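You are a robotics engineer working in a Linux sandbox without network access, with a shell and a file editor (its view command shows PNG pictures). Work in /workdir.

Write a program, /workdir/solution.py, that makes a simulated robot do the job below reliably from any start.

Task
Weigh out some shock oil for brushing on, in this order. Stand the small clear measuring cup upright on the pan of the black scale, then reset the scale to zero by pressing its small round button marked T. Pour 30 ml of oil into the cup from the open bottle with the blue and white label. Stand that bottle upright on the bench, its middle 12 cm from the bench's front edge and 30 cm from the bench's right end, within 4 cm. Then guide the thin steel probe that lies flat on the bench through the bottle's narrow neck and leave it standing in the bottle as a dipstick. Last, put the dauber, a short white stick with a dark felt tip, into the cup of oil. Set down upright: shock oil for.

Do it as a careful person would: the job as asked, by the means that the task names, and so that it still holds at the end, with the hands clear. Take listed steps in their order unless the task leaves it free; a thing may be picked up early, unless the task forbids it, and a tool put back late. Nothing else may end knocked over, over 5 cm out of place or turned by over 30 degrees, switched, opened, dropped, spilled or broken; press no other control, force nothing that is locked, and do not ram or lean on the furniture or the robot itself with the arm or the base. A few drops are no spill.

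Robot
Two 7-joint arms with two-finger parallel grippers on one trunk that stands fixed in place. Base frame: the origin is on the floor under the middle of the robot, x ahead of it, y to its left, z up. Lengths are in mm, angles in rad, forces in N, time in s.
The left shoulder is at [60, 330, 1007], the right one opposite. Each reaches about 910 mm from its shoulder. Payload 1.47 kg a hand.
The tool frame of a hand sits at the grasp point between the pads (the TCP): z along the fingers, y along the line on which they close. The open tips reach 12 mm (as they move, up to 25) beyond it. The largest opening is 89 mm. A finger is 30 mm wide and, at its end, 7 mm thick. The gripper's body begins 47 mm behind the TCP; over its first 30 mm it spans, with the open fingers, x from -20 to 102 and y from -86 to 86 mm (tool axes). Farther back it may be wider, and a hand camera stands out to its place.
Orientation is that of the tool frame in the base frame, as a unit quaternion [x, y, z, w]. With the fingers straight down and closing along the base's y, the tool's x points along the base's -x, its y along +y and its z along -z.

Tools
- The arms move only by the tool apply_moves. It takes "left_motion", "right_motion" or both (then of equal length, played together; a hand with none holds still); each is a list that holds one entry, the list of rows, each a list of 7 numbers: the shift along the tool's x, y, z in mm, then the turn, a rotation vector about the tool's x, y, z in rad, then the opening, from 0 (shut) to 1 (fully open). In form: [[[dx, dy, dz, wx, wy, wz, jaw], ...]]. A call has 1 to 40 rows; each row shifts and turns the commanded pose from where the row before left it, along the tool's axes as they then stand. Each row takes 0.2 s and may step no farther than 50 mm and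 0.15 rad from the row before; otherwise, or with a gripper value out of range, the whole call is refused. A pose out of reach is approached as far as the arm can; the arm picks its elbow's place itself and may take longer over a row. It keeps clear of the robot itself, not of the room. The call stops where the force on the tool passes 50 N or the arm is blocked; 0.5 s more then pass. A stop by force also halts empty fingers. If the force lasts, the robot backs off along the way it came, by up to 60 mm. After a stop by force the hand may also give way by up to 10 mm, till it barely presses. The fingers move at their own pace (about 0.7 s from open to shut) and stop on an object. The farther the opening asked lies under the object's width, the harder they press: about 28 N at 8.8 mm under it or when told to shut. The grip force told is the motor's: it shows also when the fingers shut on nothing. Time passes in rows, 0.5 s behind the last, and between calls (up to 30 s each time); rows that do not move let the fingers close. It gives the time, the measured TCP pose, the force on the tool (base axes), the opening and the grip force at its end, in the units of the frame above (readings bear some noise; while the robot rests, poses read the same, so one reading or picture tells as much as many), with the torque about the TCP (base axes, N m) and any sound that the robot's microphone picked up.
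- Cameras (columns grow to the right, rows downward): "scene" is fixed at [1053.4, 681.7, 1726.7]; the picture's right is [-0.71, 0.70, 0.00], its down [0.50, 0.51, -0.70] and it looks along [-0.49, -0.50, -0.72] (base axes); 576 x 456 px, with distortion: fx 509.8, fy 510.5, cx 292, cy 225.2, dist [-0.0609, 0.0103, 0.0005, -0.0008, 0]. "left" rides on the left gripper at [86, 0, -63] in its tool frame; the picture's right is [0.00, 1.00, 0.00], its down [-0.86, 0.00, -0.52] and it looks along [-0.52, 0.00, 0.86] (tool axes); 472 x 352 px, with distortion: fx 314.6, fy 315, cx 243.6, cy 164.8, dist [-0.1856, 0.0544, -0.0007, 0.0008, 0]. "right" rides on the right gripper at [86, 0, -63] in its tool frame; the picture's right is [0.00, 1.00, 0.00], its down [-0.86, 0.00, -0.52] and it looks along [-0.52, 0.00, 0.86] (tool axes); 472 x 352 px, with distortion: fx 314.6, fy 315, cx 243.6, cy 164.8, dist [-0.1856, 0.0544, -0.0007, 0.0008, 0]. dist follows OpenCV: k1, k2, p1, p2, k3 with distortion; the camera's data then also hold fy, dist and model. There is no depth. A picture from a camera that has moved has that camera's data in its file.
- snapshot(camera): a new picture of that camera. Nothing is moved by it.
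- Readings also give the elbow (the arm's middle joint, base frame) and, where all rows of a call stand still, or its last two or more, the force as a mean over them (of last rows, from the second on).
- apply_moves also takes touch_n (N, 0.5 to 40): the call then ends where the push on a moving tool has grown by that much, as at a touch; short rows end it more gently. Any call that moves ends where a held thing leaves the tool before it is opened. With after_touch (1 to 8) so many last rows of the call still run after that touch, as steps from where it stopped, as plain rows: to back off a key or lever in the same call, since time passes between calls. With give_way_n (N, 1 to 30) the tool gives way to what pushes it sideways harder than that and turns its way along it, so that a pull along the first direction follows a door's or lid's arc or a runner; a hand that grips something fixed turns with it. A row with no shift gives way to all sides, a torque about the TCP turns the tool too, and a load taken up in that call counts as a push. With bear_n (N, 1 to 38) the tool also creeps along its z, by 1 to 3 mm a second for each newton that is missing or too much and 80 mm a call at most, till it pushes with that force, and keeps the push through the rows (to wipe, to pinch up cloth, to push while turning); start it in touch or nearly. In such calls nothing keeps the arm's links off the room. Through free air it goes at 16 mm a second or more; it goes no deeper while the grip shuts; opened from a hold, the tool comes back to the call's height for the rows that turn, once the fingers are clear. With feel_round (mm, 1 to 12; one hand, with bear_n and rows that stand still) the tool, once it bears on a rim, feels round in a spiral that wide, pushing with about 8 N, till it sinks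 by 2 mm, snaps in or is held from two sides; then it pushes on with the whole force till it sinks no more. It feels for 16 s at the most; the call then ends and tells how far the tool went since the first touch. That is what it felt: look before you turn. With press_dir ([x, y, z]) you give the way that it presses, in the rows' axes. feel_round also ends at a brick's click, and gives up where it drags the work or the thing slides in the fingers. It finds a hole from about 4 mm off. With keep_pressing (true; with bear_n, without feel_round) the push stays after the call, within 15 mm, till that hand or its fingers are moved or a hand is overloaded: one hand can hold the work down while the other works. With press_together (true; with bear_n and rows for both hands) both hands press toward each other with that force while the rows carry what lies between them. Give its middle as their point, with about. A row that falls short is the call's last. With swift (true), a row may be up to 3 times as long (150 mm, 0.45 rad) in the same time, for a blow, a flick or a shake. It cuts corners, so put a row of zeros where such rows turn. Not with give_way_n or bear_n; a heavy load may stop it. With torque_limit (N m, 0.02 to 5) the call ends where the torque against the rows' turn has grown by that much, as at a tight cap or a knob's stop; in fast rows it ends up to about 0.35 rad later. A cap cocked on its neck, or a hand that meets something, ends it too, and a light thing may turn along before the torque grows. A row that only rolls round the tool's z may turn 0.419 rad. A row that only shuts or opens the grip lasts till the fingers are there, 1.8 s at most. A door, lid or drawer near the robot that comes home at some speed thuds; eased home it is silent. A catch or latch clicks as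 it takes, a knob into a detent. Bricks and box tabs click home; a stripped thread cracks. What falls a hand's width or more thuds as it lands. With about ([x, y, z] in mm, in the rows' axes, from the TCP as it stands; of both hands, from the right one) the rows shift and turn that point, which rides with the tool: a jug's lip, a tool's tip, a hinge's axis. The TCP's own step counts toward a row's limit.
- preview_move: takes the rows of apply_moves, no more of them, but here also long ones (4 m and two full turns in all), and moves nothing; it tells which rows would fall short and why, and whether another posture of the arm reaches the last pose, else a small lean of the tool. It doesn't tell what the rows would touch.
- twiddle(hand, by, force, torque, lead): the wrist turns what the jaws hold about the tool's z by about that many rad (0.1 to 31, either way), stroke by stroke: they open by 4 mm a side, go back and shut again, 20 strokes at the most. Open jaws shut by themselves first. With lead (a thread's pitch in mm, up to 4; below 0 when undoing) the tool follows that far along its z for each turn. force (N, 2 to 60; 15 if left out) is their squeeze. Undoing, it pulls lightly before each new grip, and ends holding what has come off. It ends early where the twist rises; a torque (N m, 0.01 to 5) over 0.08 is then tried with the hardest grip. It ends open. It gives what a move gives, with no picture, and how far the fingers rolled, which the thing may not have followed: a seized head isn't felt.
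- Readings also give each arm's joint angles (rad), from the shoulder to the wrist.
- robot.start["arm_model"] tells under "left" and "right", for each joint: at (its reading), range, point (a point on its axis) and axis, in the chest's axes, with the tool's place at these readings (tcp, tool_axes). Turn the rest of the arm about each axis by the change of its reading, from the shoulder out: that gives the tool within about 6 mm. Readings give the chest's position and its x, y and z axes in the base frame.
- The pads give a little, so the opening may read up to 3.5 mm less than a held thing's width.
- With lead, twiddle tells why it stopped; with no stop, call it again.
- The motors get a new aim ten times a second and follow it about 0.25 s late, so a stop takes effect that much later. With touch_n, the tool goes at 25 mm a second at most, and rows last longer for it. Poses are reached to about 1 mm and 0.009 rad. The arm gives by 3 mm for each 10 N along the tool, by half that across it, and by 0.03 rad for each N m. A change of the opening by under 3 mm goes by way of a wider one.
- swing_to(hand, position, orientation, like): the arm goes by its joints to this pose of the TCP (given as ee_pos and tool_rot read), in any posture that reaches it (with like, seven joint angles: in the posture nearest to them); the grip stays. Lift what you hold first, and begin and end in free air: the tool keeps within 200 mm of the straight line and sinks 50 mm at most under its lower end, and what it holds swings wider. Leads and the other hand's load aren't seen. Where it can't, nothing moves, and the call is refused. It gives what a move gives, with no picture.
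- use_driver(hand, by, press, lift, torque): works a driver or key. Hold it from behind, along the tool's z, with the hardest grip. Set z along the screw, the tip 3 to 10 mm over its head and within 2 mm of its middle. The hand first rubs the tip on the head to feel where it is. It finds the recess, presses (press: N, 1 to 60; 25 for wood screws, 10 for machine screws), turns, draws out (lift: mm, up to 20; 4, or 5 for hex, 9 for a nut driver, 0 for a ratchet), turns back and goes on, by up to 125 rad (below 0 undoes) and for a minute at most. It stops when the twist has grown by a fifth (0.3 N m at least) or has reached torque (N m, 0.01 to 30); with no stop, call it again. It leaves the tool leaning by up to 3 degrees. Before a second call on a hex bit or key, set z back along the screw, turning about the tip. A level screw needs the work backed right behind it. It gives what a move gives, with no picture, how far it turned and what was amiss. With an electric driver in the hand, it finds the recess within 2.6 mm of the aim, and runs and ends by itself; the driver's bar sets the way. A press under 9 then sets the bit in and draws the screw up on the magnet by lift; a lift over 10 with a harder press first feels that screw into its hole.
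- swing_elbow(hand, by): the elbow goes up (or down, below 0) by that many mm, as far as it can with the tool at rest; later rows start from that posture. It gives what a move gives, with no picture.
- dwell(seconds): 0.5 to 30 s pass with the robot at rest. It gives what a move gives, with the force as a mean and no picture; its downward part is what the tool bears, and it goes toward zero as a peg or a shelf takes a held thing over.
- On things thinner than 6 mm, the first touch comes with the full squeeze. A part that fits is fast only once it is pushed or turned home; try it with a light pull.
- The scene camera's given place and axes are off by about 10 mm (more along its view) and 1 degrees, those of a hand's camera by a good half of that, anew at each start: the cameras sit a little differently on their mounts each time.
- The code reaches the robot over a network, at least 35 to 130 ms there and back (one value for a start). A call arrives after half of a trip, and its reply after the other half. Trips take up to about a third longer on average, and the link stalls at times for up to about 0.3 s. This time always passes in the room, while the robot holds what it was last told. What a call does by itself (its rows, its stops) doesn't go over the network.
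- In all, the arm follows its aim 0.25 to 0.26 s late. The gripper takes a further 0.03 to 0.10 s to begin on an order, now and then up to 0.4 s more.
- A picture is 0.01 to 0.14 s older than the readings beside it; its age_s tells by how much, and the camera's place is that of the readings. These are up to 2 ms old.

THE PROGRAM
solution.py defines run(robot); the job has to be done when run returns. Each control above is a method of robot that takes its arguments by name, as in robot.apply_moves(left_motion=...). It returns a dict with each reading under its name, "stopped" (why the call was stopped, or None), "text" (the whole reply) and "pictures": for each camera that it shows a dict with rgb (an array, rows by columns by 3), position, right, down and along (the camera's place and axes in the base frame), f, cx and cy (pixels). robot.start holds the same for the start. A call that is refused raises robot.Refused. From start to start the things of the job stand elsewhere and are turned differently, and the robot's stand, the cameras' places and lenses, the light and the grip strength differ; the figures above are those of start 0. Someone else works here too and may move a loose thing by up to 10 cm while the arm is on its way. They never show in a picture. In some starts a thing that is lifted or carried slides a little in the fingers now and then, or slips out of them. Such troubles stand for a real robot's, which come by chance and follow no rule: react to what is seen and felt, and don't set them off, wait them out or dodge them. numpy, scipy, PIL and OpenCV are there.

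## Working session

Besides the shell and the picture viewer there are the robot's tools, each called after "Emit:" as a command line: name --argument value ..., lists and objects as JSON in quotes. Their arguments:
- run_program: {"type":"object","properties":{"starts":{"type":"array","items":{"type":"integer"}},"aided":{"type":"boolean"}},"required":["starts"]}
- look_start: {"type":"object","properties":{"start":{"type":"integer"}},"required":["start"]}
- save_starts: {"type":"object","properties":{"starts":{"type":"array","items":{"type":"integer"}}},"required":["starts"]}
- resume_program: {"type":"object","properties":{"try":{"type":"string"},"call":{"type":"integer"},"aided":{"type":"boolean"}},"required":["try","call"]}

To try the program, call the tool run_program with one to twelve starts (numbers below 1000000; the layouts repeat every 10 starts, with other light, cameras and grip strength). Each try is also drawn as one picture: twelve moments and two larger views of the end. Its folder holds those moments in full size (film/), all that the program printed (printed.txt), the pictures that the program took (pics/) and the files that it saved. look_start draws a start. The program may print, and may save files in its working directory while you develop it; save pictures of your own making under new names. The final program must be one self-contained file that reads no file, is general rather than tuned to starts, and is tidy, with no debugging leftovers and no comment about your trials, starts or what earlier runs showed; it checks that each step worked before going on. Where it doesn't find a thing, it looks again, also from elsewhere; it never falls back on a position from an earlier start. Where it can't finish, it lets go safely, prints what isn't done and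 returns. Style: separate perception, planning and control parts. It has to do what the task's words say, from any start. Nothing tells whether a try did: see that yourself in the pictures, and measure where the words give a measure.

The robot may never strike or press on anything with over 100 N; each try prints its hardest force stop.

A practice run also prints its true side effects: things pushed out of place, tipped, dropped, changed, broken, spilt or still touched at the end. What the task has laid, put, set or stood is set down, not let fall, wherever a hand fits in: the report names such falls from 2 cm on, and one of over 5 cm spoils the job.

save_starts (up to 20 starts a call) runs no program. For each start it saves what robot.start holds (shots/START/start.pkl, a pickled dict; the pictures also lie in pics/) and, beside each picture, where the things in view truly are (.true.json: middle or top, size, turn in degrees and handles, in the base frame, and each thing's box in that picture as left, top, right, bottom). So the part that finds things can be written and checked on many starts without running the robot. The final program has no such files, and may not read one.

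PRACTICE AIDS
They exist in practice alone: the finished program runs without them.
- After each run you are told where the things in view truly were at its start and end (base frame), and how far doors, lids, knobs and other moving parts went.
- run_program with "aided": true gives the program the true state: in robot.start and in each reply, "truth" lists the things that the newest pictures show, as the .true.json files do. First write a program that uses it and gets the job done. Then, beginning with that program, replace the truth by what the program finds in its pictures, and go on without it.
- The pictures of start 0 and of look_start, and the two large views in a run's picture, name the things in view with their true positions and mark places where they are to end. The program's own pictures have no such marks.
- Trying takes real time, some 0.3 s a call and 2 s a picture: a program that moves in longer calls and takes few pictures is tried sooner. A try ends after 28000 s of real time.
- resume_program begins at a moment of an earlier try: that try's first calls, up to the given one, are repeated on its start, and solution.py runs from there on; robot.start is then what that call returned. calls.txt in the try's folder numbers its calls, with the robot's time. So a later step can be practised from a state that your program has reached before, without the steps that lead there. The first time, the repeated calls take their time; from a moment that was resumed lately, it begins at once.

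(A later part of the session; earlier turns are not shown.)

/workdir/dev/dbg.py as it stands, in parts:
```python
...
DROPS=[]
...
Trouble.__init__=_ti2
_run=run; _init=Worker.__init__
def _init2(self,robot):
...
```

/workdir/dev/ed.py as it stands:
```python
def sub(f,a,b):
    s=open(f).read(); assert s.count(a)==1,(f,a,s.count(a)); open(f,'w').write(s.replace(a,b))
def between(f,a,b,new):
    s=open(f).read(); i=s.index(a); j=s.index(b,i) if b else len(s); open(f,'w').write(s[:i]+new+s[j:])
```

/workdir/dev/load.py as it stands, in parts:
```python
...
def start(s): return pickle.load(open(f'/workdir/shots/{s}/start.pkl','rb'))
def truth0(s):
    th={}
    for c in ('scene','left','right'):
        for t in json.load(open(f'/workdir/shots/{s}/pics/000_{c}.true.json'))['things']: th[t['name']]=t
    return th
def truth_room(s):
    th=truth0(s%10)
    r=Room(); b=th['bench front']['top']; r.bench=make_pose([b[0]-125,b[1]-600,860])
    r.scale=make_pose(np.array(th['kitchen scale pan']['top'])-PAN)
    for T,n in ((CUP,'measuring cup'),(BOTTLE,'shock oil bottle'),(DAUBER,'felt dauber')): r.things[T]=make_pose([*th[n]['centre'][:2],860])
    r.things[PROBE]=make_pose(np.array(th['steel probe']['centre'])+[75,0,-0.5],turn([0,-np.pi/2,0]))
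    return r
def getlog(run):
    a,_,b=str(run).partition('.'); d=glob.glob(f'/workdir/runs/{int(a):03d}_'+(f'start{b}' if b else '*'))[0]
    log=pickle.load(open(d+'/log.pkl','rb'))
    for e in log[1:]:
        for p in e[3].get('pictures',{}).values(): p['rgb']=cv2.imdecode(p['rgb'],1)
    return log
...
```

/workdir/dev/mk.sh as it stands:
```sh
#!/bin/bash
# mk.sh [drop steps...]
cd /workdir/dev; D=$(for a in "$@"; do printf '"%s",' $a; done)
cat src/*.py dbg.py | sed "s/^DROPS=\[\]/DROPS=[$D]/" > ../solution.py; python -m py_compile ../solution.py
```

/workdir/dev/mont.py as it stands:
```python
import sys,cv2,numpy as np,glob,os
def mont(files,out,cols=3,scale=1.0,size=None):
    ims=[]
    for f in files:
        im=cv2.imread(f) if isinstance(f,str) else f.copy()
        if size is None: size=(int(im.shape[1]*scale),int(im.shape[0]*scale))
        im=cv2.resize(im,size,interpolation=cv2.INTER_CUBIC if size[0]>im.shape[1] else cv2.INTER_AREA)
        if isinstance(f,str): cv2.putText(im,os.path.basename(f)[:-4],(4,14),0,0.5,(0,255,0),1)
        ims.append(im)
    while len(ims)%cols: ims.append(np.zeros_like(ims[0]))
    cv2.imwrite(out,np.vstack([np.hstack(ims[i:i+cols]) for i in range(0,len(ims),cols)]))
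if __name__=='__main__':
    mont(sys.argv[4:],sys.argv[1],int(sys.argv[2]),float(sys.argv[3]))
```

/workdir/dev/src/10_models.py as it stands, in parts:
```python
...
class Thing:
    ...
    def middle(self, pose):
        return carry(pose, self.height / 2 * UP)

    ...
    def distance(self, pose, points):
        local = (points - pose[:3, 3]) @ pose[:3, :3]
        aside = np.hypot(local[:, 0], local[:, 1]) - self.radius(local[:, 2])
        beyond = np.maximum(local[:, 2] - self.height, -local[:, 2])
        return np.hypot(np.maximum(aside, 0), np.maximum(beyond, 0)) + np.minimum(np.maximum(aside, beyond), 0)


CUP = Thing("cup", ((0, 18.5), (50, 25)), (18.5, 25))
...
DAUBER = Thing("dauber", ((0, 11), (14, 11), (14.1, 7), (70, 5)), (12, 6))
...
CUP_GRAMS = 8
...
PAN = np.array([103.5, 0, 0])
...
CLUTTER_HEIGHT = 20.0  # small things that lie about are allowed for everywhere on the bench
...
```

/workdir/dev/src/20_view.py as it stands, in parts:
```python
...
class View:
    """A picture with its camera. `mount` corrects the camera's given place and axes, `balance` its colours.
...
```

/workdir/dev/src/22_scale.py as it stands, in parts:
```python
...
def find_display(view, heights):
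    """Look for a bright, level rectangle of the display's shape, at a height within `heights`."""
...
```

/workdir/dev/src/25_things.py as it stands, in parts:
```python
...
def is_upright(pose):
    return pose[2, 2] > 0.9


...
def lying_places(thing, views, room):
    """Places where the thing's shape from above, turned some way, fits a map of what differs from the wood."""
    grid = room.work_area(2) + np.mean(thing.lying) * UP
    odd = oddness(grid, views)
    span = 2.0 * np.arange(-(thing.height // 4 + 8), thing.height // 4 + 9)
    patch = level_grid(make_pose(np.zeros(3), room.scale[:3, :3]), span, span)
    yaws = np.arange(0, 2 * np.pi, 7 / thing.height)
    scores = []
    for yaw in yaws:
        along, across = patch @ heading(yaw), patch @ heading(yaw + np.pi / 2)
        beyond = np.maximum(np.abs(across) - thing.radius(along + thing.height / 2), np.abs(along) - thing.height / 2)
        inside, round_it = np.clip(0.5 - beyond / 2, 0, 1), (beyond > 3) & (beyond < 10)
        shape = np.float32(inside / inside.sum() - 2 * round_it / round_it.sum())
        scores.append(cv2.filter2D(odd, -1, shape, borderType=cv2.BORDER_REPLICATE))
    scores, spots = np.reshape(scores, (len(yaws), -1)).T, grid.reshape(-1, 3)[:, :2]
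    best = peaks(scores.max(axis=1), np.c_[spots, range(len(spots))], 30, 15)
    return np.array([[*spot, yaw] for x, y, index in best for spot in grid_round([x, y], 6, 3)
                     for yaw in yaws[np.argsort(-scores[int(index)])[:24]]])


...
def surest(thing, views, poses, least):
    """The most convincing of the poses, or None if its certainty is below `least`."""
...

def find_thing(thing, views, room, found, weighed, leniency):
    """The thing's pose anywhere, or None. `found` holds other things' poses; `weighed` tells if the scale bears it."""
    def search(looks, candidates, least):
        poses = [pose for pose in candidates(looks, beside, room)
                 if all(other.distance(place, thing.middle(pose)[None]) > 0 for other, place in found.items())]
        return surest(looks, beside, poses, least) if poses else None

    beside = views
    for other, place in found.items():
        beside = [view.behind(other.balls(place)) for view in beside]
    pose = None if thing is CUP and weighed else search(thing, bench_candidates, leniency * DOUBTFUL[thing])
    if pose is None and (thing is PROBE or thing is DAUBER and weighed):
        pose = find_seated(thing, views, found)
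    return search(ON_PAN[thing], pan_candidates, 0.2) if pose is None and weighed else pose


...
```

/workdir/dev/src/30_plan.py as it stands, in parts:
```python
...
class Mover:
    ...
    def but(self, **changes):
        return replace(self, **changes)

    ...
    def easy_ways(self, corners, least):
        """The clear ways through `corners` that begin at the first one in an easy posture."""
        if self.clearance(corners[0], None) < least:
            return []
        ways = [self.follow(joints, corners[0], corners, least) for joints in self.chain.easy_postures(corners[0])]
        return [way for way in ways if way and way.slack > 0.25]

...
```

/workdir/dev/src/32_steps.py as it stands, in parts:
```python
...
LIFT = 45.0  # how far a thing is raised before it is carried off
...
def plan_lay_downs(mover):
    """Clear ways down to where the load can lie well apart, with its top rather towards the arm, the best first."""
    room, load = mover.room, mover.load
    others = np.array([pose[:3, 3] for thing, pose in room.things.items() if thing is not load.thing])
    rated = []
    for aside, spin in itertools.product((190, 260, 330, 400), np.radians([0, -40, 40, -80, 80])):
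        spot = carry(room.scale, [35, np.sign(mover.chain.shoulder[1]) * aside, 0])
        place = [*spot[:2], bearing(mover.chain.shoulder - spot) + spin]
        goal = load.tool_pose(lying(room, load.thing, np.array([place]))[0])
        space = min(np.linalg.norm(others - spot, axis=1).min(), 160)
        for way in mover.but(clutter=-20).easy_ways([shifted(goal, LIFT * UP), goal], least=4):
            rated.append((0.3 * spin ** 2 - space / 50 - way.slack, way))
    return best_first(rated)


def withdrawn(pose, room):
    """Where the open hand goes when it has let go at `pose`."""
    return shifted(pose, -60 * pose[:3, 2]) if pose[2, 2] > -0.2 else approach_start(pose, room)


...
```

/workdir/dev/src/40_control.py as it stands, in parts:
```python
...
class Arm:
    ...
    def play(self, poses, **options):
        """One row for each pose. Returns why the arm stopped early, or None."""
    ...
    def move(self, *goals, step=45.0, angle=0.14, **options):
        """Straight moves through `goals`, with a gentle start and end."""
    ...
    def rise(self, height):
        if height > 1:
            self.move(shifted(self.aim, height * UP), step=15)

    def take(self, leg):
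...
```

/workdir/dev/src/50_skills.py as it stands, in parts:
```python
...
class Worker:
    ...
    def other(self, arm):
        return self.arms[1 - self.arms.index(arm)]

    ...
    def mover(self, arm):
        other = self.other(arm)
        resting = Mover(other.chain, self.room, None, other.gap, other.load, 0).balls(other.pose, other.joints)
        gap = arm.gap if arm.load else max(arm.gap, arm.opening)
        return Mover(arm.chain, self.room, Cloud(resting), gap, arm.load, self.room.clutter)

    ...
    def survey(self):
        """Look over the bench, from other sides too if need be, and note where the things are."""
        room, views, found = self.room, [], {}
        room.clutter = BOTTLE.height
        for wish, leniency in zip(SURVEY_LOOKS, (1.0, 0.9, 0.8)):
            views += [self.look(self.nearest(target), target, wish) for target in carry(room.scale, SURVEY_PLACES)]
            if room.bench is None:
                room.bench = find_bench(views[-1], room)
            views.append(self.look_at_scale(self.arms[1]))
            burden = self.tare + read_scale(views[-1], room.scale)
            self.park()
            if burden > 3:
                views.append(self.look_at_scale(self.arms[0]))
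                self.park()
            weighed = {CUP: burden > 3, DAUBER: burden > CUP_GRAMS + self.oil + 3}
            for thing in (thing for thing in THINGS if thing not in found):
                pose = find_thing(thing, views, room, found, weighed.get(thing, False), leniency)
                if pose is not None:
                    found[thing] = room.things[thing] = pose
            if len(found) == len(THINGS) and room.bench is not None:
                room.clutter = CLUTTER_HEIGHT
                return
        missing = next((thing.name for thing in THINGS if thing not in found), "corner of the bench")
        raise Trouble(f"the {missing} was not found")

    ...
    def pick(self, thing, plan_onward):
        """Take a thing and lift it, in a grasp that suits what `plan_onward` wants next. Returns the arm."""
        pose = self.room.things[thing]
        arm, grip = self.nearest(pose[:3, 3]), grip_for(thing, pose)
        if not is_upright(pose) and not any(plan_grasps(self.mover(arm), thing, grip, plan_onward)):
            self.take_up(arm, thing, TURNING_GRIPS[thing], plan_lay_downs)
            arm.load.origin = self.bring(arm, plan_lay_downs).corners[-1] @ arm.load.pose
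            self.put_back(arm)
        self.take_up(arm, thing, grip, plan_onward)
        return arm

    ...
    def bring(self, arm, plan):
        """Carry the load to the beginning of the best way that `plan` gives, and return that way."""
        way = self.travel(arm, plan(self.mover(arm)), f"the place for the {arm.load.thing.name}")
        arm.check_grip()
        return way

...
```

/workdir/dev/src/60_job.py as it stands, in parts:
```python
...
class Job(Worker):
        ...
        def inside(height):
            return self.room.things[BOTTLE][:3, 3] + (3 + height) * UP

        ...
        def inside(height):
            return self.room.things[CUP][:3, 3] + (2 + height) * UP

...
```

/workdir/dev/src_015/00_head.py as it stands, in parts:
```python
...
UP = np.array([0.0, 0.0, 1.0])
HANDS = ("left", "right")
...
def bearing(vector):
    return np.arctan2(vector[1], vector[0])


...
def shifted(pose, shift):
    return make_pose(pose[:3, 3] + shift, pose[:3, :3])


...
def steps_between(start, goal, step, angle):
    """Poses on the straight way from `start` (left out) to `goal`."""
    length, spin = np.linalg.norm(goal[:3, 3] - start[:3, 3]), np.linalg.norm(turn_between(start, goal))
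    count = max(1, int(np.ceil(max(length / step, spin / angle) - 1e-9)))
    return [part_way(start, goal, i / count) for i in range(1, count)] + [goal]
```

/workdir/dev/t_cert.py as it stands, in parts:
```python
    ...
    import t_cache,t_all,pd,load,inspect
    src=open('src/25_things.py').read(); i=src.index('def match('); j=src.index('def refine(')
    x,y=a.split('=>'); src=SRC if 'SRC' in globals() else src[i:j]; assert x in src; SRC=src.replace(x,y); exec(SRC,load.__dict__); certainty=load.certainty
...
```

```bash
cd /workdir/dev; kill -- -$(cat /tmp/bash_jobs.1000/60add0f5a102/pid) 2>/dev/null; python - <<'EOF'
from ed import *
sub('src/25_things.py',"""    span = 2.0 * np.arange(-(thing.height // 4 + 8), thing.height // 4 + 9)
""","""    smear = 2 + np.mean(thing.lying) / 2  # by slanting views and shadows
    span = 2.0 * np.arange(-(thing.height // 4 + 12), thing.height // 4 + 13)
""")
sub('src/25_things.py',"""(beyond > 3) & (beyond < 10)
        shape = np.float32(inside / inside.sum() - 2 * round_it / round_it.sum())""","""(beyond > smear) & (beyond < smear + 7)
        shape = np.float32(inside / inside.sum() - 1.2 * round_it / round_it.sum())""")
sub('dbg.py',"_run=run; _init","""_sl=Job.steps_left
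Job.steps_left=lambda self:[s for s in _sl(self) if 'SHORT' not in DROPS or s.__name__ in ('stand_cup_on_pan','reset_scale','put_dauber_in_cup')]
_run=run; _init""")
EOF
./mk.sh put_dauber_in_cup SHORT
```

```text
(no output)
```

Emit:
run_program --starts '[42,46,41,45,49]' --aided true

```text
start 42: the program ran to its end; ended at 367 s after 174 calls; force stops 0; side effects: none; picture: runs/028_start42/film.png
truly, at the start (base frame, mm): measuring cup middle [662.0, 175.0, 885.0], turned 145.0 degrees; kitchen scale pan top [688.0, 0.0, 878.0], turned -90.0 degrees; kitchen scale tare button middle [584.0, -55.0, 879.0], slid to -0.0 (shut 0.0, open 2.0); shock oil bottle middle [783.0, 186.0, 909.0], turned 147.0 degrees; bench front top [655.0, 100.0, 860.0], turned -90.0 degrees; steel probe middle [625.0, -320.0, 863.0], turned -90.0 degrees; shock oil top [783.0, 186.0, 864.0], turned 147.0 degrees; felt dauber middle [724.0, 343.0, 895.0], turned -67.0 degrees; kitchen scale middle [670.0, 0.0, 869.0], turned -90.0 degrees
truly, at the end (base frame, mm): measuring cup middle [688.0, 0.0, 903.0], turned 131.0 degrees; kitchen scale pan top [688.0, 0.0, 878.0], turned -90.0 degrees; kitchen scale tare button middle [584.0, -55.0, 879.0], slid to -0.0 (shut 0.0, open 2.0); shock oil bottle middle [783.0, 186.0, 909.0], turned 147.0 degrees; bench front top [655.0, 100.0, 860.0], turned -90.0 degrees; steel probe middle [625.0, -320.0, 863.0], turned -90.0 degrees; shock oil top [783.0, 186.0, 864.0], turned 147.0 degrees; felt dauber middle [690.0, 2.0, 917.0], turned 50.0 degrees
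truly, parts that move: kitchen scale tare button slides from 0 (shut) to 2 (open) mm: -0 at the start, -0 to 1.4 on the way, -0 at the end; steering wheel of the transmitter turns from 0 (shut) to 35 (open) degrees: -0 at the start, -0 to -0 on the way, -0 at the end; transmitter switch slides from 0 (shut) to 8 (open) mm: 0 at the start, 0 to 0 on the way, 0 at the end; battery hatch turns from 0 (shut) to 150 (open) degrees: -0 at the start, -0 to -0 on the way, -0 at the end; throttle trigger slides from 0 (shut) to 12 (open) mm: -0 at the start, -0 to -0 on the way, -0 at the end
  [106] DROP put_dauber_in_cup 3 [ 722.  280. 1030.]
  [106] put_dauber_in_cup/bring/travel/move: Mishap: the left arm stopped: emulated put_dauber_in_cup.
  [145] refused swing_to it found no way there; nothing moved
Done, with 0 g of oil in the cup.
t 367 calls 173

start 46: the program ran to its end; ended at 344 s after 166 calls; force stops 0; side effects: none; picture: runs/028_start46/film.png
truly, at the start (base frame, mm): measuring cup middle [690.0, 164.0, 885.0], turned 130.0 degrees; kitchen scale pan top [738.0, 0.0, 878.0], turned -90.0 degrees; kitchen scale tare button middle [634.0, -55.0, 879.0], slid to -0.0 (shut 0.0, open 2.0); shock oil bottle middle [810.0, 238.0, 909.0], turned -121.0 degrees; bench front top [705.0, 100.0, 860.0], turned -90.0 degrees; steel probe middle [675.0, -320.0, 863.0], turned -90.0 degrees; shock oil top [810.0, 238.0, 864.0], turned -121.0 degrees; felt dauber middle [693.0, 438.0, 895.0], turned -104.0 degrees
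truly, at the end (base frame, mm): measuring cup middle [736.0, 0.0, 903.0], turned 119.0 degrees; kitchen scale pan top [738.0, 0.0, 878.0], turned -90.0 degrees; kitchen scale tare button middle [634.0, -55.0, 879.0], slid to -0.0 (shut 0.0, open 2.0); shock oil bottle middle [810.0, 238.0, 909.0], turned -121.0 degrees; bench front top [705.0, 100.0, 860.0], turned -90.0 degrees; steel probe middle [675.0, -320.0, 863.0], turned -90.0 degrees; shock oil top [810.0, 238.0, 864.0], turned -121.0 degrees; felt dauber middle [736.0, 0.0, 917.0], turned 48.0 degrees
truly, parts that move: kitchen scale tare button slides from 0 (shut) to 2 (open) mm: -0 at the start, -0 to 1.4 on the way, -0 at the end; steering wheel of the transmitter turns from 0 (shut) to 35 (open) degrees: -0 at the start, -0 to -0 on the way, -0 at the end; transmitter switch slides from 0 (shut) to 8 (open) mm: 0 at the start, 0 to 0 on the way, 0 at the end; battery hatch turns from 0 (shut) to 150 (open) degrees: -0 at the start, -0 to -0 on the way, -0 at the end; throttle trigger slides from 0 (shut) to 12 (open) mm: -0 at the start, -0 to -0 on the way, -0 at the end
  [100] DROP put_dauber_in_cup 12 [ 724.   95. 1030.]
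  [100] put_dauber_in_cup/bring/travel/move: Mishap: the left arm stopped: emulated put_dauber_in_cup.
Done, with 0 g of oil in the cup.
t 344 calls 166

start 41: the program ran to its end; ended at 946 s after 423 calls; force stops 0; side effects: dauber on the floor; dauber was dropped, not set down; picture: runs/028_start41/film.png
truly, at the start (base frame, mm): measuring cup middle [724.0, 264.0, 885.0], turned 153.0 degrees; kitchen scale pan top [688.0, 50.0, 878.0], turned -90.0 degrees; kitchen scale tare button middle [584.0, -5.0, 879.0], slid to -0.0 (shut 0.0, open 2.0); shock oil bottle middle [646.0, 298.0, 909.0], turned 146.0 degrees; bench front top [655.0, 150.0, 860.0], turned -90.0 degrees; steel probe middle [626.0, -270.0, 863.0], turned -90.0 degrees; shock oil top [646.0, 298.0, 864.0], turned 146.0 degrees; felt dauber middle [603.0, 405.0, 895.0], turned 143.0 degrees
truly, at the end (base frame, mm): measuring cup middle [687.0, 51.0, 903.0], turned 124.0 degrees; kitchen scale pan top [688.0, 50.0, 878.0], turned -90.0 degrees; kitchen scale tare button middle [584.0, -5.0, 879.0], slid to -0.0 (shut 0.0, open 2.0); shock oil bottle middle [646.0, 298.0, 909.0], turned 146.0 degrees; bench front top [655.0, 150.0, 860.0], turned -90.0 degrees; steel probe middle [626.0, -270.0, 863.0], turned -90.0 degrees; shock oil top [646.0, 298.0, 864.0], turned 146.0 degrees; felt dauber middle [346.0, 119.0, 9.0], turned 23.0 degrees
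truly, parts that move: kitchen scale tare button slides from 0 (shut) to 2 (open) mm: -0 at the start, -0 to 1.4 on the way, -0 at the end; transmitter switch slides from 0 (shut) to 8 (open) mm: 0 at the start, 0 to 0 on the way, 0 at the end; steering wheel of the transmitter turns from 0 (shut) to 35 (open) degrees: -0 at the start, -0 to -0 on the way, -0 at the end; battery hatch turns from 0 (shut) to 150 (open) degrees: -0 at the start, -0 to -0 on the way, -0 at the end
  [109] DROP put_dauber_in_cup 5 [ 625.  315. 1057.]
  [109] heard thud, thud
  [109] put_dauber_in_cup/bring/travel/move: Mishap: the left arm stopped: emulated put_dauber_in_cup.
  [141] miss dauber
  [168] miss dauber
  [195] miss dauber
  [194] survey/park/travel/move: Mishap: the dauber was not found.
  [224] miss dauber
  [251] miss dauber
  [278] miss dauber
  [277] survey/park/travel/move: Mishap: the dauber was not found.
  [307] miss dauber
  [333] err search dauber [539.1 441.4 886.1] -96
  [335] err confirm dauber [533.1 445.1 886.1] -96
  [337] put_dauber_in_cup/pick/take_up/reach_for/view: Mishap: the dauber is not where it was.
  [369] miss dauber
  [396] miss dauber
  [423] miss dauber
  [422] survey/park/travel/move: Mishap: the dauber was not found.
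Not done: put dauber in cup.
t 946 calls 423

start 45: the program ran to its end; ended at 345 s after 162 calls; force stops 0; side effects: none; picture: runs/028_start45/film.png
truly, at the start (base frame, mm): measuring cup middle [683.0, 247.0, 885.0], turned -110.0 degrees; kitchen scale pan top [688.0, 50.0, 878.0], turned -90.0 degrees; kitchen scale tare button middle [584.0, -5.0, 879.0], slid to -0.0 (shut 0.0, open 2.0); shock oil bottle middle [783.0, 237.0, 909.0], turned 174.0 degrees; bench front top [655.0, 150.0, 860.0], turned -90.0 degrees; steel probe middle [625.0, -270.0, 863.0], turned -90.0 degrees; shock oil top [783.0, 237.0, 864.0], turned 174.0 degrees; felt dauber middle [690.0, 442.0, 895.0], turned 14.0 degrees
truly, at the end (base frame, mm): measuring cup middle [687.0, 50.0, 903.0], turned -126.0 degrees; kitchen scale pan top [688.0, 50.0, 878.0], turned -90.0 degrees; kitchen scale tare button middle [584.0, -5.0, 879.0], slid to -0.0 (shut 0.0, open 2.0); shock oil bottle middle [783.0, 237.0, 909.0], turned 174.0 degrees; bench front top [655.0, 150.0, 860.0], turned -90.0 degrees; steel probe middle [625.0, -270.0, 863.0], turned -90.0 degrees; shock oil top [783.0, 237.0, 864.0], turned 174.0 degrees; felt dauber middle [621.0, 312.0, 868.0], turned -47.0 degrees
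truly, parts that move: kitchen scale tare button slides from 0 (shut) to 2 (open) mm: -0 at the start, -0 to 1.4 on the way, -0 at the end; steering wheel of the transmitter turns from 0 (shut) to 35 (open) degrees: -0 at the start, -0 to -0 on the way, -0 at the end; transmitter switch slides from 0 (shut) to 8 (open) mm: 0 at the start, 0 to 0 on the way, 0 at the end; battery hatch turns from 0 (shut) to 150 (open) degrees: -0 at the start, -0 to -0 on the way, -0 at the end
  [104] DROP put_dauber_in_cup 9 [ 688.  200. 1031.]
  [104] put_dauber_in_cup/bring/travel/move: Mishap: the left arm stopped: emulated put_dauber_in_cup.
  [144] slide dauber 6
  [148] put_dauber_in_cup/pick/put_back/let_go/move: Mishap: the left arm stopped: it fell short.
  [149] wind_up/free_hands/rise/move: Mishap: the left arm stopped: it fell short.
  [150] wind_up/free_hands/rise/move: Mishap: the left arm stopped: it fell short.
  [151] wind_up/free_hands/rise/move: Mishap: the left arm stopped: it fell short.
  [152] wind_up/free_hands/rise/move: Mishap: the left arm stopped: it fell short.
  [153] wind_up/free_hands/rise/move: Mishap: the left arm stopped: it fell short.
  [154] wind_up/free_hands/rise/move: Mishap: the left arm stopped: it fell short.
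  [155] wind_up/free_hands/rise/move: Mishap: the left arm stopped: it fell short.
  [156] wind_up/free_hands/rise/move: Mishap: the left arm has no clear way to its rest.
  [157] wind_up/free_hands/rise/move: Mishap: the left arm has no clear way to its rest.
Not done: put dauber in cup.
t 345 calls 162

start 49: the program ran to its end; ended at 431 s after 216 calls; force stops 0; side effects: none; picture: runs/028_start49/film.png
truly, at the start (base frame, mm): measuring cup middle [747.0, 197.0, 885.0], turned -125.0 degrees; kitchen scale pan top [688.0, 50.0, 878.0], turned -90.0 degrees; kitchen scale tare button middle [584.0, -5.0, 879.0], slid to -0.0 (shut 0.0, open 2.0); shock oil bottle middle [676.0, 268.0, 909.0], turned 74.0 degrees; bench front top [655.0, 150.0, 860.0], turned -90.0 degrees; steel probe middle [625.0, -270.0, 863.0], turned -90.0 degrees; shock oil top [676.0, 268.0, 864.0], turned 74.0 degrees; felt dauber middle [561.0, 164.0, 895.0], turned 117.0 degrees
truly, at the end (base frame, mm): measuring cup middle [688.0, 51.0, 903.0], turned -138.0 degrees; kitchen scale pan top [688.0, 50.0, 878.0], turned -90.0 degrees; kitchen scale tare button middle [584.0, -5.0, 879.0], slid to -0.0 (shut 0.0, open 2.0); shock oil bottle middle [676.0, 268.0, 909.0], turned 74.0 degrees; bench front top [655.0, 150.0, 860.0], turned -90.0 degrees; steel probe middle [625.0, -270.0, 863.0], turned -90.0 degrees; shock oil top [676.0, 268.0, 864.0], turned 74.0 degrees; felt dauber middle [574.0, 63.0, 886.0], turned 146.0 degrees
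truly, parts that move: kitchen scale tare button slides from 0 (shut) to 2 (open) mm: -0 at the start, -0 to 1.4 on the way, -0 at the end; steering wheel of the transmitter turns from 0 (shut) to 35 (open) degrees: -0 at the start, -0 to -0 on the way, -0 at the end; transmitter switch slides from 0 (shut) to 8 (open) mm: 0 at the start, 0 to 0 on the way, 0 at the end; battery hatch turns from 0 (shut) to 150 (open) degrees: -0 at the start, -0 to -0 on the way, -0 at the end
  [57] miss dauber
  [112] refused swing_to it found no way there; nothing moved
  [122] DROP put_dauber_in_cup 5 [ 643.   88. 1030.]
  [122] put_dauber_in_cup/bring/travel/move: Mishap: the left arm stopped: emulated put_dauber_in_cup.
  [160] survey/look_at_scale/look/view: Mishap: the scale's display cannot be read.
  [186] survey/look_at_scale/look/view: Mishap: the scale's display cannot be read.
  [211] survey/look_at_scale/look/view: Mishap: the scale's display cannot be read.
Not done: put dauber in cup.
t 431 calls 215
```

```bash
cd /workdir/dev; export OMP_NUM_THREADS=1 OPENBLAS_NUM_THREADS=1; cat calls.py; python - <<'EOF'
from load import *
log=getlog('28.45')
print(np.array(log[0][3]['arm_model']['left']['range']).T)
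for i in range(132,162):
    n,st,k,r,info=log[i]
    if n!='snapshot': print(i,st[-40:],np.array(r['left_ee_pos']),np.array(r['left_joint angles']),r['stopped'],np.array(r['left_wrist_force']))
print(log[148][3]['text'][:900])
EOF
```

```text
from load import *
import sys
lo,hi=int(sys.argv[2]),int(sys.argv[3]); t=0
for i,(n,st,k,r,info) in enumerate(getlog(sys.argv[1])):
    if lo<=i<hi:
        if n=='snapshot': print(i,'snap',k['camera'],st[-30:],[(t['name'][-6:],t['centre'],t.get('tilt')) for t in r.get('truth',[]) if t['name'] in ('measuring cup','shock oil bottle','felt dauber','steel probe')])
        elif 't' in r: print(i,round(r['t'],1),n[:5],st[-40:],*[f"| {np.round(r[h+'_ee_pos'],1)} g{r[h+'_finger_gap']:.1f} F{np.round(r[h+'_wrist_force'],1)}" for h in HANDS],(r.get('stopped') or '')[:80],r.get('heard') or '')
[[-3.05 -2.02 -3.05 -0.05 -3.05 -1.66 -3.05]
 [ 3.05  2.06  3.05  3.16  3.05  3.11  3.05]]
132 t_dauber_in_cup/pick/take_up/travel/move [ 710.2  188.7 1008.1] [-0.1   0.51  0.16  1.4   0.67  1.11 -1.56] None [0.2 0.6 0.1]
134 auber_in_cup/pick/take_up/reach_for/move [713.7 172.7 948.3] [-0.08  0.57  0.18  1.47  0.7   0.99 -1.62] None [0.2 0.2 0.1]
136 auber_in_cup/pick/take_up/reach_for/move [717.5 159.5 898.5] [-0.07  0.65  0.2   1.5   0.72  0.89 -1.67] None [-0.8  0.4 -0.7]
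138 put_dauber_in_cup/pick/take_up/touch [717.9 160.6 892.8] [-0.07  0.66  0.2   1.5   0.72  0.89 -1.68] stopped in row 9 (left hand): the force on the tool changed by as much as was asked; the commanded pose now lies on the row's line, as far along as the tool got [ 0.6  0.1 -0.2]
139 put_dauber_in_cup/pick/take_up/move [717.6 159.9 894.3] [-0.07  0.65  0.2   1.5   0.72  0.88 -1.68] None [ 0.5 -0.6  1. ]
140 put_dauber_in_cup/pick/take_up/trim [717.6 159.9 894.2] [-0.07  0.65  0.2   1.5   0.72  0.88 -1.68] None [-0.5 -0.1 -0.2]
141 put_dauber_in_cup/pick/take_up/trim [718.3 160.7 893.1] [-0.07  0.66  0.2   1.5   0.72  0.89 -1.68] None [ 0.9  0.8 -0.1]
142 t_dauber_in_cup/pick/take_up/set_opening [718.3 160.7 893.2] [-0.07  0.66  0.2   1.5   0.72  0.89 -1.68] None [0.3 0.2 0.6]
143 put_dauber_in_cup/pick/take_up/move [717.9 160.  938. ] [-0.07  0.6   0.19  1.46  0.69  0.96 -1.61] None [ 0.6  0.6 -0.9]
144 put_dauber_in_cup/pick/bring/travel/move [603.5 296.7 938.2] [-0.24  0.87  0.27  0.91  0.21  1.94 -2.47] None [-0.1  0.   0.5]
145 put_dauber_in_cup/pick/put_back/move [603.5 296.8 938.1] [-0.24  0.87  0.27  0.91  0.21  1.94 -2.47] None [ 0.7  0.8 -0.2]
146 put_dauber_in_cup/pick/put_back/touch [605.1 298.3 892.4] [-0.25  0.89  0.26  1.    0.2   1.83 -2.51] stopped in row 33 (left hand): the force on the tool changed by as much as was asked; the commanded pose now lies on the row's line, as far along as the tool got [0.3 0.4 0.4]
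147 _in_cup/pick/put_back/let_go/set_opening [605.  298.3 892.4] [-0.25  0.89  0.26  1.    0.2   1.83 -2.51] None [-0.9  0.1  0. ]
148 _dauber_in_cup/pick/put_back/let_go/move [617.8 309.2 963.6] [-0.21  1.11  0.33  0.41  0.16  2.19 -2.4 ] None [ 0.2 -0.1 -0.3]
149 wind_up/free_hands/rise/move [616.6 309.3 967.8] [-0.21  1.09  0.33  0.43  0.16  2.19 -2.4 ] None [-0.1 -1.1 -0.2]
150 wind_up/free_hands/rise/move [615.5 309.6 971.1] [-0.21  1.08  0.33  0.44  0.16  2.19 -2.4 ] None [-0.4 -0.1  0.2]
151 wind_up/free_hands/rise/move [614.2 308.9 976.9] [-0.22  1.09  0.39  0.42  0.12  2.21 -2.38] None [ 0.  0. -1.]
152 wind_up/free_hands/rise/move [613.6 308.9 980.5] [-0.23  1.09  0.4   0.42  0.11  2.21 -2.37] None [0.4 0.4 0.3]
153 wind_up/free_hands/rise/move [612.6 309.  986.7] [-0.23  1.09  0.41  0.39  0.11  2.22 -2.36] None [-0.4 -0.2 -0.2]
154 wind_up/free_hands/rise/move [611.7 308.3 991.6] [-0.23  1.09  0.48  0.38  0.06  2.23 -2.34] None [ 0.1 -0.4 -0.8]
155 wind_up/free_hands/rise/move [609.4 307.9 999.7] [-0.24  1.07  0.48  0.4   0.06  2.23 -2.33] None [-0.1  0.3 -0.3]
156 wind_up/free_hands/rise/move [ 607.7  307.8 1006.7] [-0.24  1.06  0.48  0.4   0.06  2.24 -2.33] None [-0.6 -0.3  0.1]
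157 wind_up/free_hands/rise/move [ 607.7  307.8 1006.6] [-0.24  1.06  0.48  0.4   0.06  2.24 -2.33] None [ 0.2 -0.2 -0.4]
158 wind_up/free_hands/rise/move [ 607.2  307.6 1008.8] [-0.25  1.04  0.49  0.42  0.06  2.23 -2.33] None [-0.1 -0.6  0.5]
159 wind_up/park/travel/move [ 607.3  308.1 1058.5] [-0.37  0.17  0.48  1.61 -0.16  1.28 -2.33] None [ 0.7 -0.7 -1.2]
160 wind_up/park/travel/swing [ 420.5  379.8 1140.7] [-0.13 -0.82 -0.05  2.43  0.07  0.96 -0.19] None [0.1 0.6 0.7]
161 wind_up/park/travel/move [ 420.9  380.3 1120.9] [-0.12 -0.83 -0.05  2.49  0.07  0.91 -0.2 ] None [-0.3 -0.4  0.8]
t: 321.2
left_ee_pos: [617.8, 309.2, 963.6]
left_tool_rot: [-0.304, 0.89, -0.111, -0.32]
left_wrist_force: [0.2, -0.1, -0.3]
left_moment: [-0.03, 0.0, -0.01]
left_finger_gap: 29.6
left_gripper_force: 0.1
left_joint angles: [-0.208, 1.108, 0.326, 0.415, 0.157, 2.189, -2.402]
left_elbow: [343.4, 374.5, 1093.0]
left hand out of reach, approached as far as the arm can: row 7 (row 7: the arm is stretched; short by 16.0 mm and 0.0 rad)
right_ee_pos: [419.6, -379.5, 1120.7]
right_tool_rot: [0.959, 0.0, 0.282, 0.0]
right_wrist_force: [0.1, -0.8, 0.3]
right_moment: [-0.01, 0.03, 0.0]
right_finger_gap: 88.9
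right_gripper_force: 0.0
right_joint angles: [-0.354, -0.838, 0.112, 2.491, 0.276, 0.941, -0.356]
right_elbow: [-108.1, -259.8, 1241.9]
left joints allow a turn about the tool's z of: [0.698, -5.585]
chest position: [-0.0, -0.0, 1007.2]
chest axes: [[1.0, 0.0, 0.0], [0.0, 1.0, 0.0], [0.0, 0.0, 
```

```bash
cd /workdir/dev; export OMP_NUM_THREADS=1 OPENBLAS_NUM_THREADS=1; python - <<'EOF'
from ed import *
sub('src/32_steps.py',"""        for way in mover.but(clutter=-20).easy_ways([shifted(goal, LIFT * UP), goal], least=4):
            rated.append((0.3 * spin ** 2 - space / 50 - way.slack, way))
""","""        corners = [shifted(goal, LIFT * UP), goal, withdrawn(goal, room)]
        for way in mover.but(clutter=-CLUTTER_HEIGHT).easy_ways(corners, least=4):
            rated.append((0.3 * spin ** 2 - space / 50 - way.slack, way))
""")
sub('src/50_skills.py',"self.bring(arm, plan_lay_downs).corners[-1] @","self.bring(arm, plan_lay_downs).corners[1] @")
sub('src/40_control.py',"""        if height > 1:
            self.move(shifted(self.aim, height * UP), step=15)
""","""        \"\"\"Go up by `height`, or as far as the arm can.\"\"\"
        if height > 1:
            self.play(steps_between(self.aim, shifted(self.aim, height * UP), 12, 1))
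""")
between('src/25_things.py','def find_thing(','    beside = views','''def find_thing(thing, views, room, found, grams, leniency):
    """The thing's pose anywhere, or None.

    `found` holds the poses of other things, and `grams` is the weight on the scale that may be this thing's.
    """
    def is_possible(pose):
        apart = all(other.distance(place, thing.middle(pose)[None]) > 0 for other, place in found.items())
        return apart and (is_upright(pose) or grams < 2.5 * CUP_GRAMS)  # a cup that holds oil stands

    def search(looks, candidates, least):
        poses = list(filter(is_possible, candidates(looks, beside, room)))
        return surest(looks, beside, poses, least) if poses else None

''')
sub('src/25_things.py',"    beside = views\n","    beside, weighed = views, grams > 3\n")
sub('src/50_skills.py',"""            weighed = {CUP: burden > 3, DAUBER: burden > CUP_GRAMS + self.oil + 3}
""","""            grams = {CUP: burden, DAUBER: burden - CUP_GRAMS - self.oil}
""")
sub('src/50_skills.py',"weighed.get(thing, False)","grams.get(thing, 0)")
EOF
cat > t_first.py <<'EOF'
from load import *
cv2.setNumThreads(1)
def one(s):
    S=start(s); th=truth0(s); low=min(S[h+'_ee_pos'][2] for h in HANDS); pan=np.array(th['kitchen scale pan']['top'])-PAN if 'kitchen scale pan' in th else truth_room(s).scale[:3,3]
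    out=[]
    for c in ('right','left','scene'):
        g=find_display(View(S['pictures'][c]),(low-500,low-80))
        out.append(None if g is None else (round(np.linalg.norm(g.frame[:3,3]-pan)),round(np.degrees(bearing(g.frame[:3,0])))))
    return s,out
if __name__=='__main__':
    from multiprocessing import Pool
    with Pool(2) as P: R=P.map(one,range(100,200))
    print('none',[s for s,o in R if not any(o)]); print('far',[(s,o) for s,o in R if any(x and (x[0]>60 or abs(x[1])>8) for x in o)])
    print([sum(o[i] is not None for s,o in R) for i in range(3)])
EOF
time python t_first.py
```

```text
none []
far [(100, [(15, 0), (19, 0), (105, 0)]), (101, [(32, -1), (16, 1), (97, 0)]), (102, [(26, 0), (31, 0), (77, 0)]), (104, [(40, 0), (34, 2), (63, 1)]), (105, [(31, -1), None, (83, -2)]), (106, [(53, -1), (38, 2), (97, 0)]), (107, [(53, 0), (36, -1), (136, 1)]), (108, [(41, -1), (33, 0), (68, 0)]), (109, [(30, 2), (46, 2), (84, 1)]), (110, [(25, 0), (24, 1), (91, 0)]), (111, [(39, -1), (40, 2), (91, 1)]), (112, [(38, -1), (32, 2), (133, 1)]), (113, [(31, 0), (39, -1), (71, 0)]), (114, [(27, -1), None, (80, 0)]), (115, [(29, 0), (38, 2), (99, -2)]), (116, [(49, -1), (35, 1), (124, 0)]), (117, [(47, -3), (24, 1), (94, -1)]), (119, [(33, 2), (41, 2), (122, 0)]), (120, [(24, 0), (34, -1), (100, -1)]), (121, [(34, -1), (40, 1), (99, -1)]), (123, [(11, 2), (14, 1), (64, 0)]), (124, [(40, -1), (30, -1), (128, 1)]), (125, [(31, -1), (8, 2), (62, 1)]), (126, [(44, -1), None, (102, 0)]), (127, [(38, -1), None, (96, 0)]), (128, [(12, -1), (33, 2), (106, 0)]), (129, [(30, 0), (47, -1), (108, 3)]), (130, [(24, 0), (29, 1), (154, 1)]), (131, [(37, -1), (30, 2), (142, 2)]), (133, [(30, 0), (31, 1), (78, 0)]), (134, [(30, -1), (38, 1), (121, 0)]), (135, [(26, -1), (30, 0), (79, 1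)]), (136, [(20, 0), (46, 0), (116, 1)]), (137, [(48, 0), None, (70, 0)]), (138, [(30, -1), (29, -1), (103, 0)]), (139, [(27, -1), (30, 2), (89, -1)]), (140, [(52, 0), (25, 1), (110, 0)]), (141, [(44, -1), (40, -2), (72, -3)]), (143, [(16, 0), (39, 0), (144, 0)]), (144, [(37, -1), None, (86, -1)]), (145, [(30, -2), (16, 0), (116, -1)]), (146, [(38, -1), (45, 0), (129, 1)]), (147, [(33, 0), (31, 2), (69, 1)]), (148, [(52, -1), (31, -1), (85, -1)]), (149, [(34, -1), (32, 2), (117, -1)]), (154, [(24, -1), (52, 3), (100, -1)]), (155, [(37, -1), (20, 0), (80, 0)]), (157, [(34, -1), None, (75, -1)]), (159, [(29, 2), (30, -2), (102, -1)]), (160, [(22, 0), (29, 0), (151, 0)]), (161, [(40, -1), (40, 1), (113, 2)]), (162, [(9, 0), (28, 0), (122, 0)]), (164, [(38, -1), (38, 2), (123, 0)]), (166, [(30, -1), None, (132, -1)]), (167, [(27, -1), None, (115, 1)]), (168, [(40, -1), (41, 0), (169, 0)]), (169, [(41, -1), (33, 1), (69, 0)]), (171, [(29, -1), (29, -1), (140, 3)]), (172, [(30, -1), (39, 2), (97, 1)]), (174, [(46, 0), (37, 0), (62, 0)]), (176, [(45, -1), (12, 3), (67, 0)]), (177, [(26, -1), None, (109, 0)]), (178, [(16, -1), (35, 0), (111, 0)]), (180, [(29, 0), (25, 0), (93, -1)]), (181, [(36, -1), (25, 0), (135, 0)]), (182, [(31, 0), (26, 1), (78, 0)]), (183, [(33, 0), (23, -1), (111, -1)]), (184, [(30, 0), None, (133, -1)]), (185, [(15, -1), None, (80, 1)]), (188, [(29, -2), (43, 2), (127, 2)]), (189, [(40, -1), (31, 2), (83, 1)]), (190, [(9, 0), (41, 1), (123, 1)]), (191, [(38, -1), (39, 0), (122, 0)]), (192, [(28, 0), None, (79, 1)]), (194, [(28, 0), (45, 3), (165, 0)]), (195, [(34, -1), (31, 2), (120, 0)]), (197, [(39, 0), (25, 1), (149, -1)]), (198, [(20, 1), (43, 1), (74, 1)]), (199, [(34, -1), (34, 1), (138, 0)])]
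[100, 86, 97]
real	0m18.364s
user	0m31.645s
sys	0m1.898s
```

```bash
cd /workdir/dev; ./mk.sh
```

```text
(no output)
```

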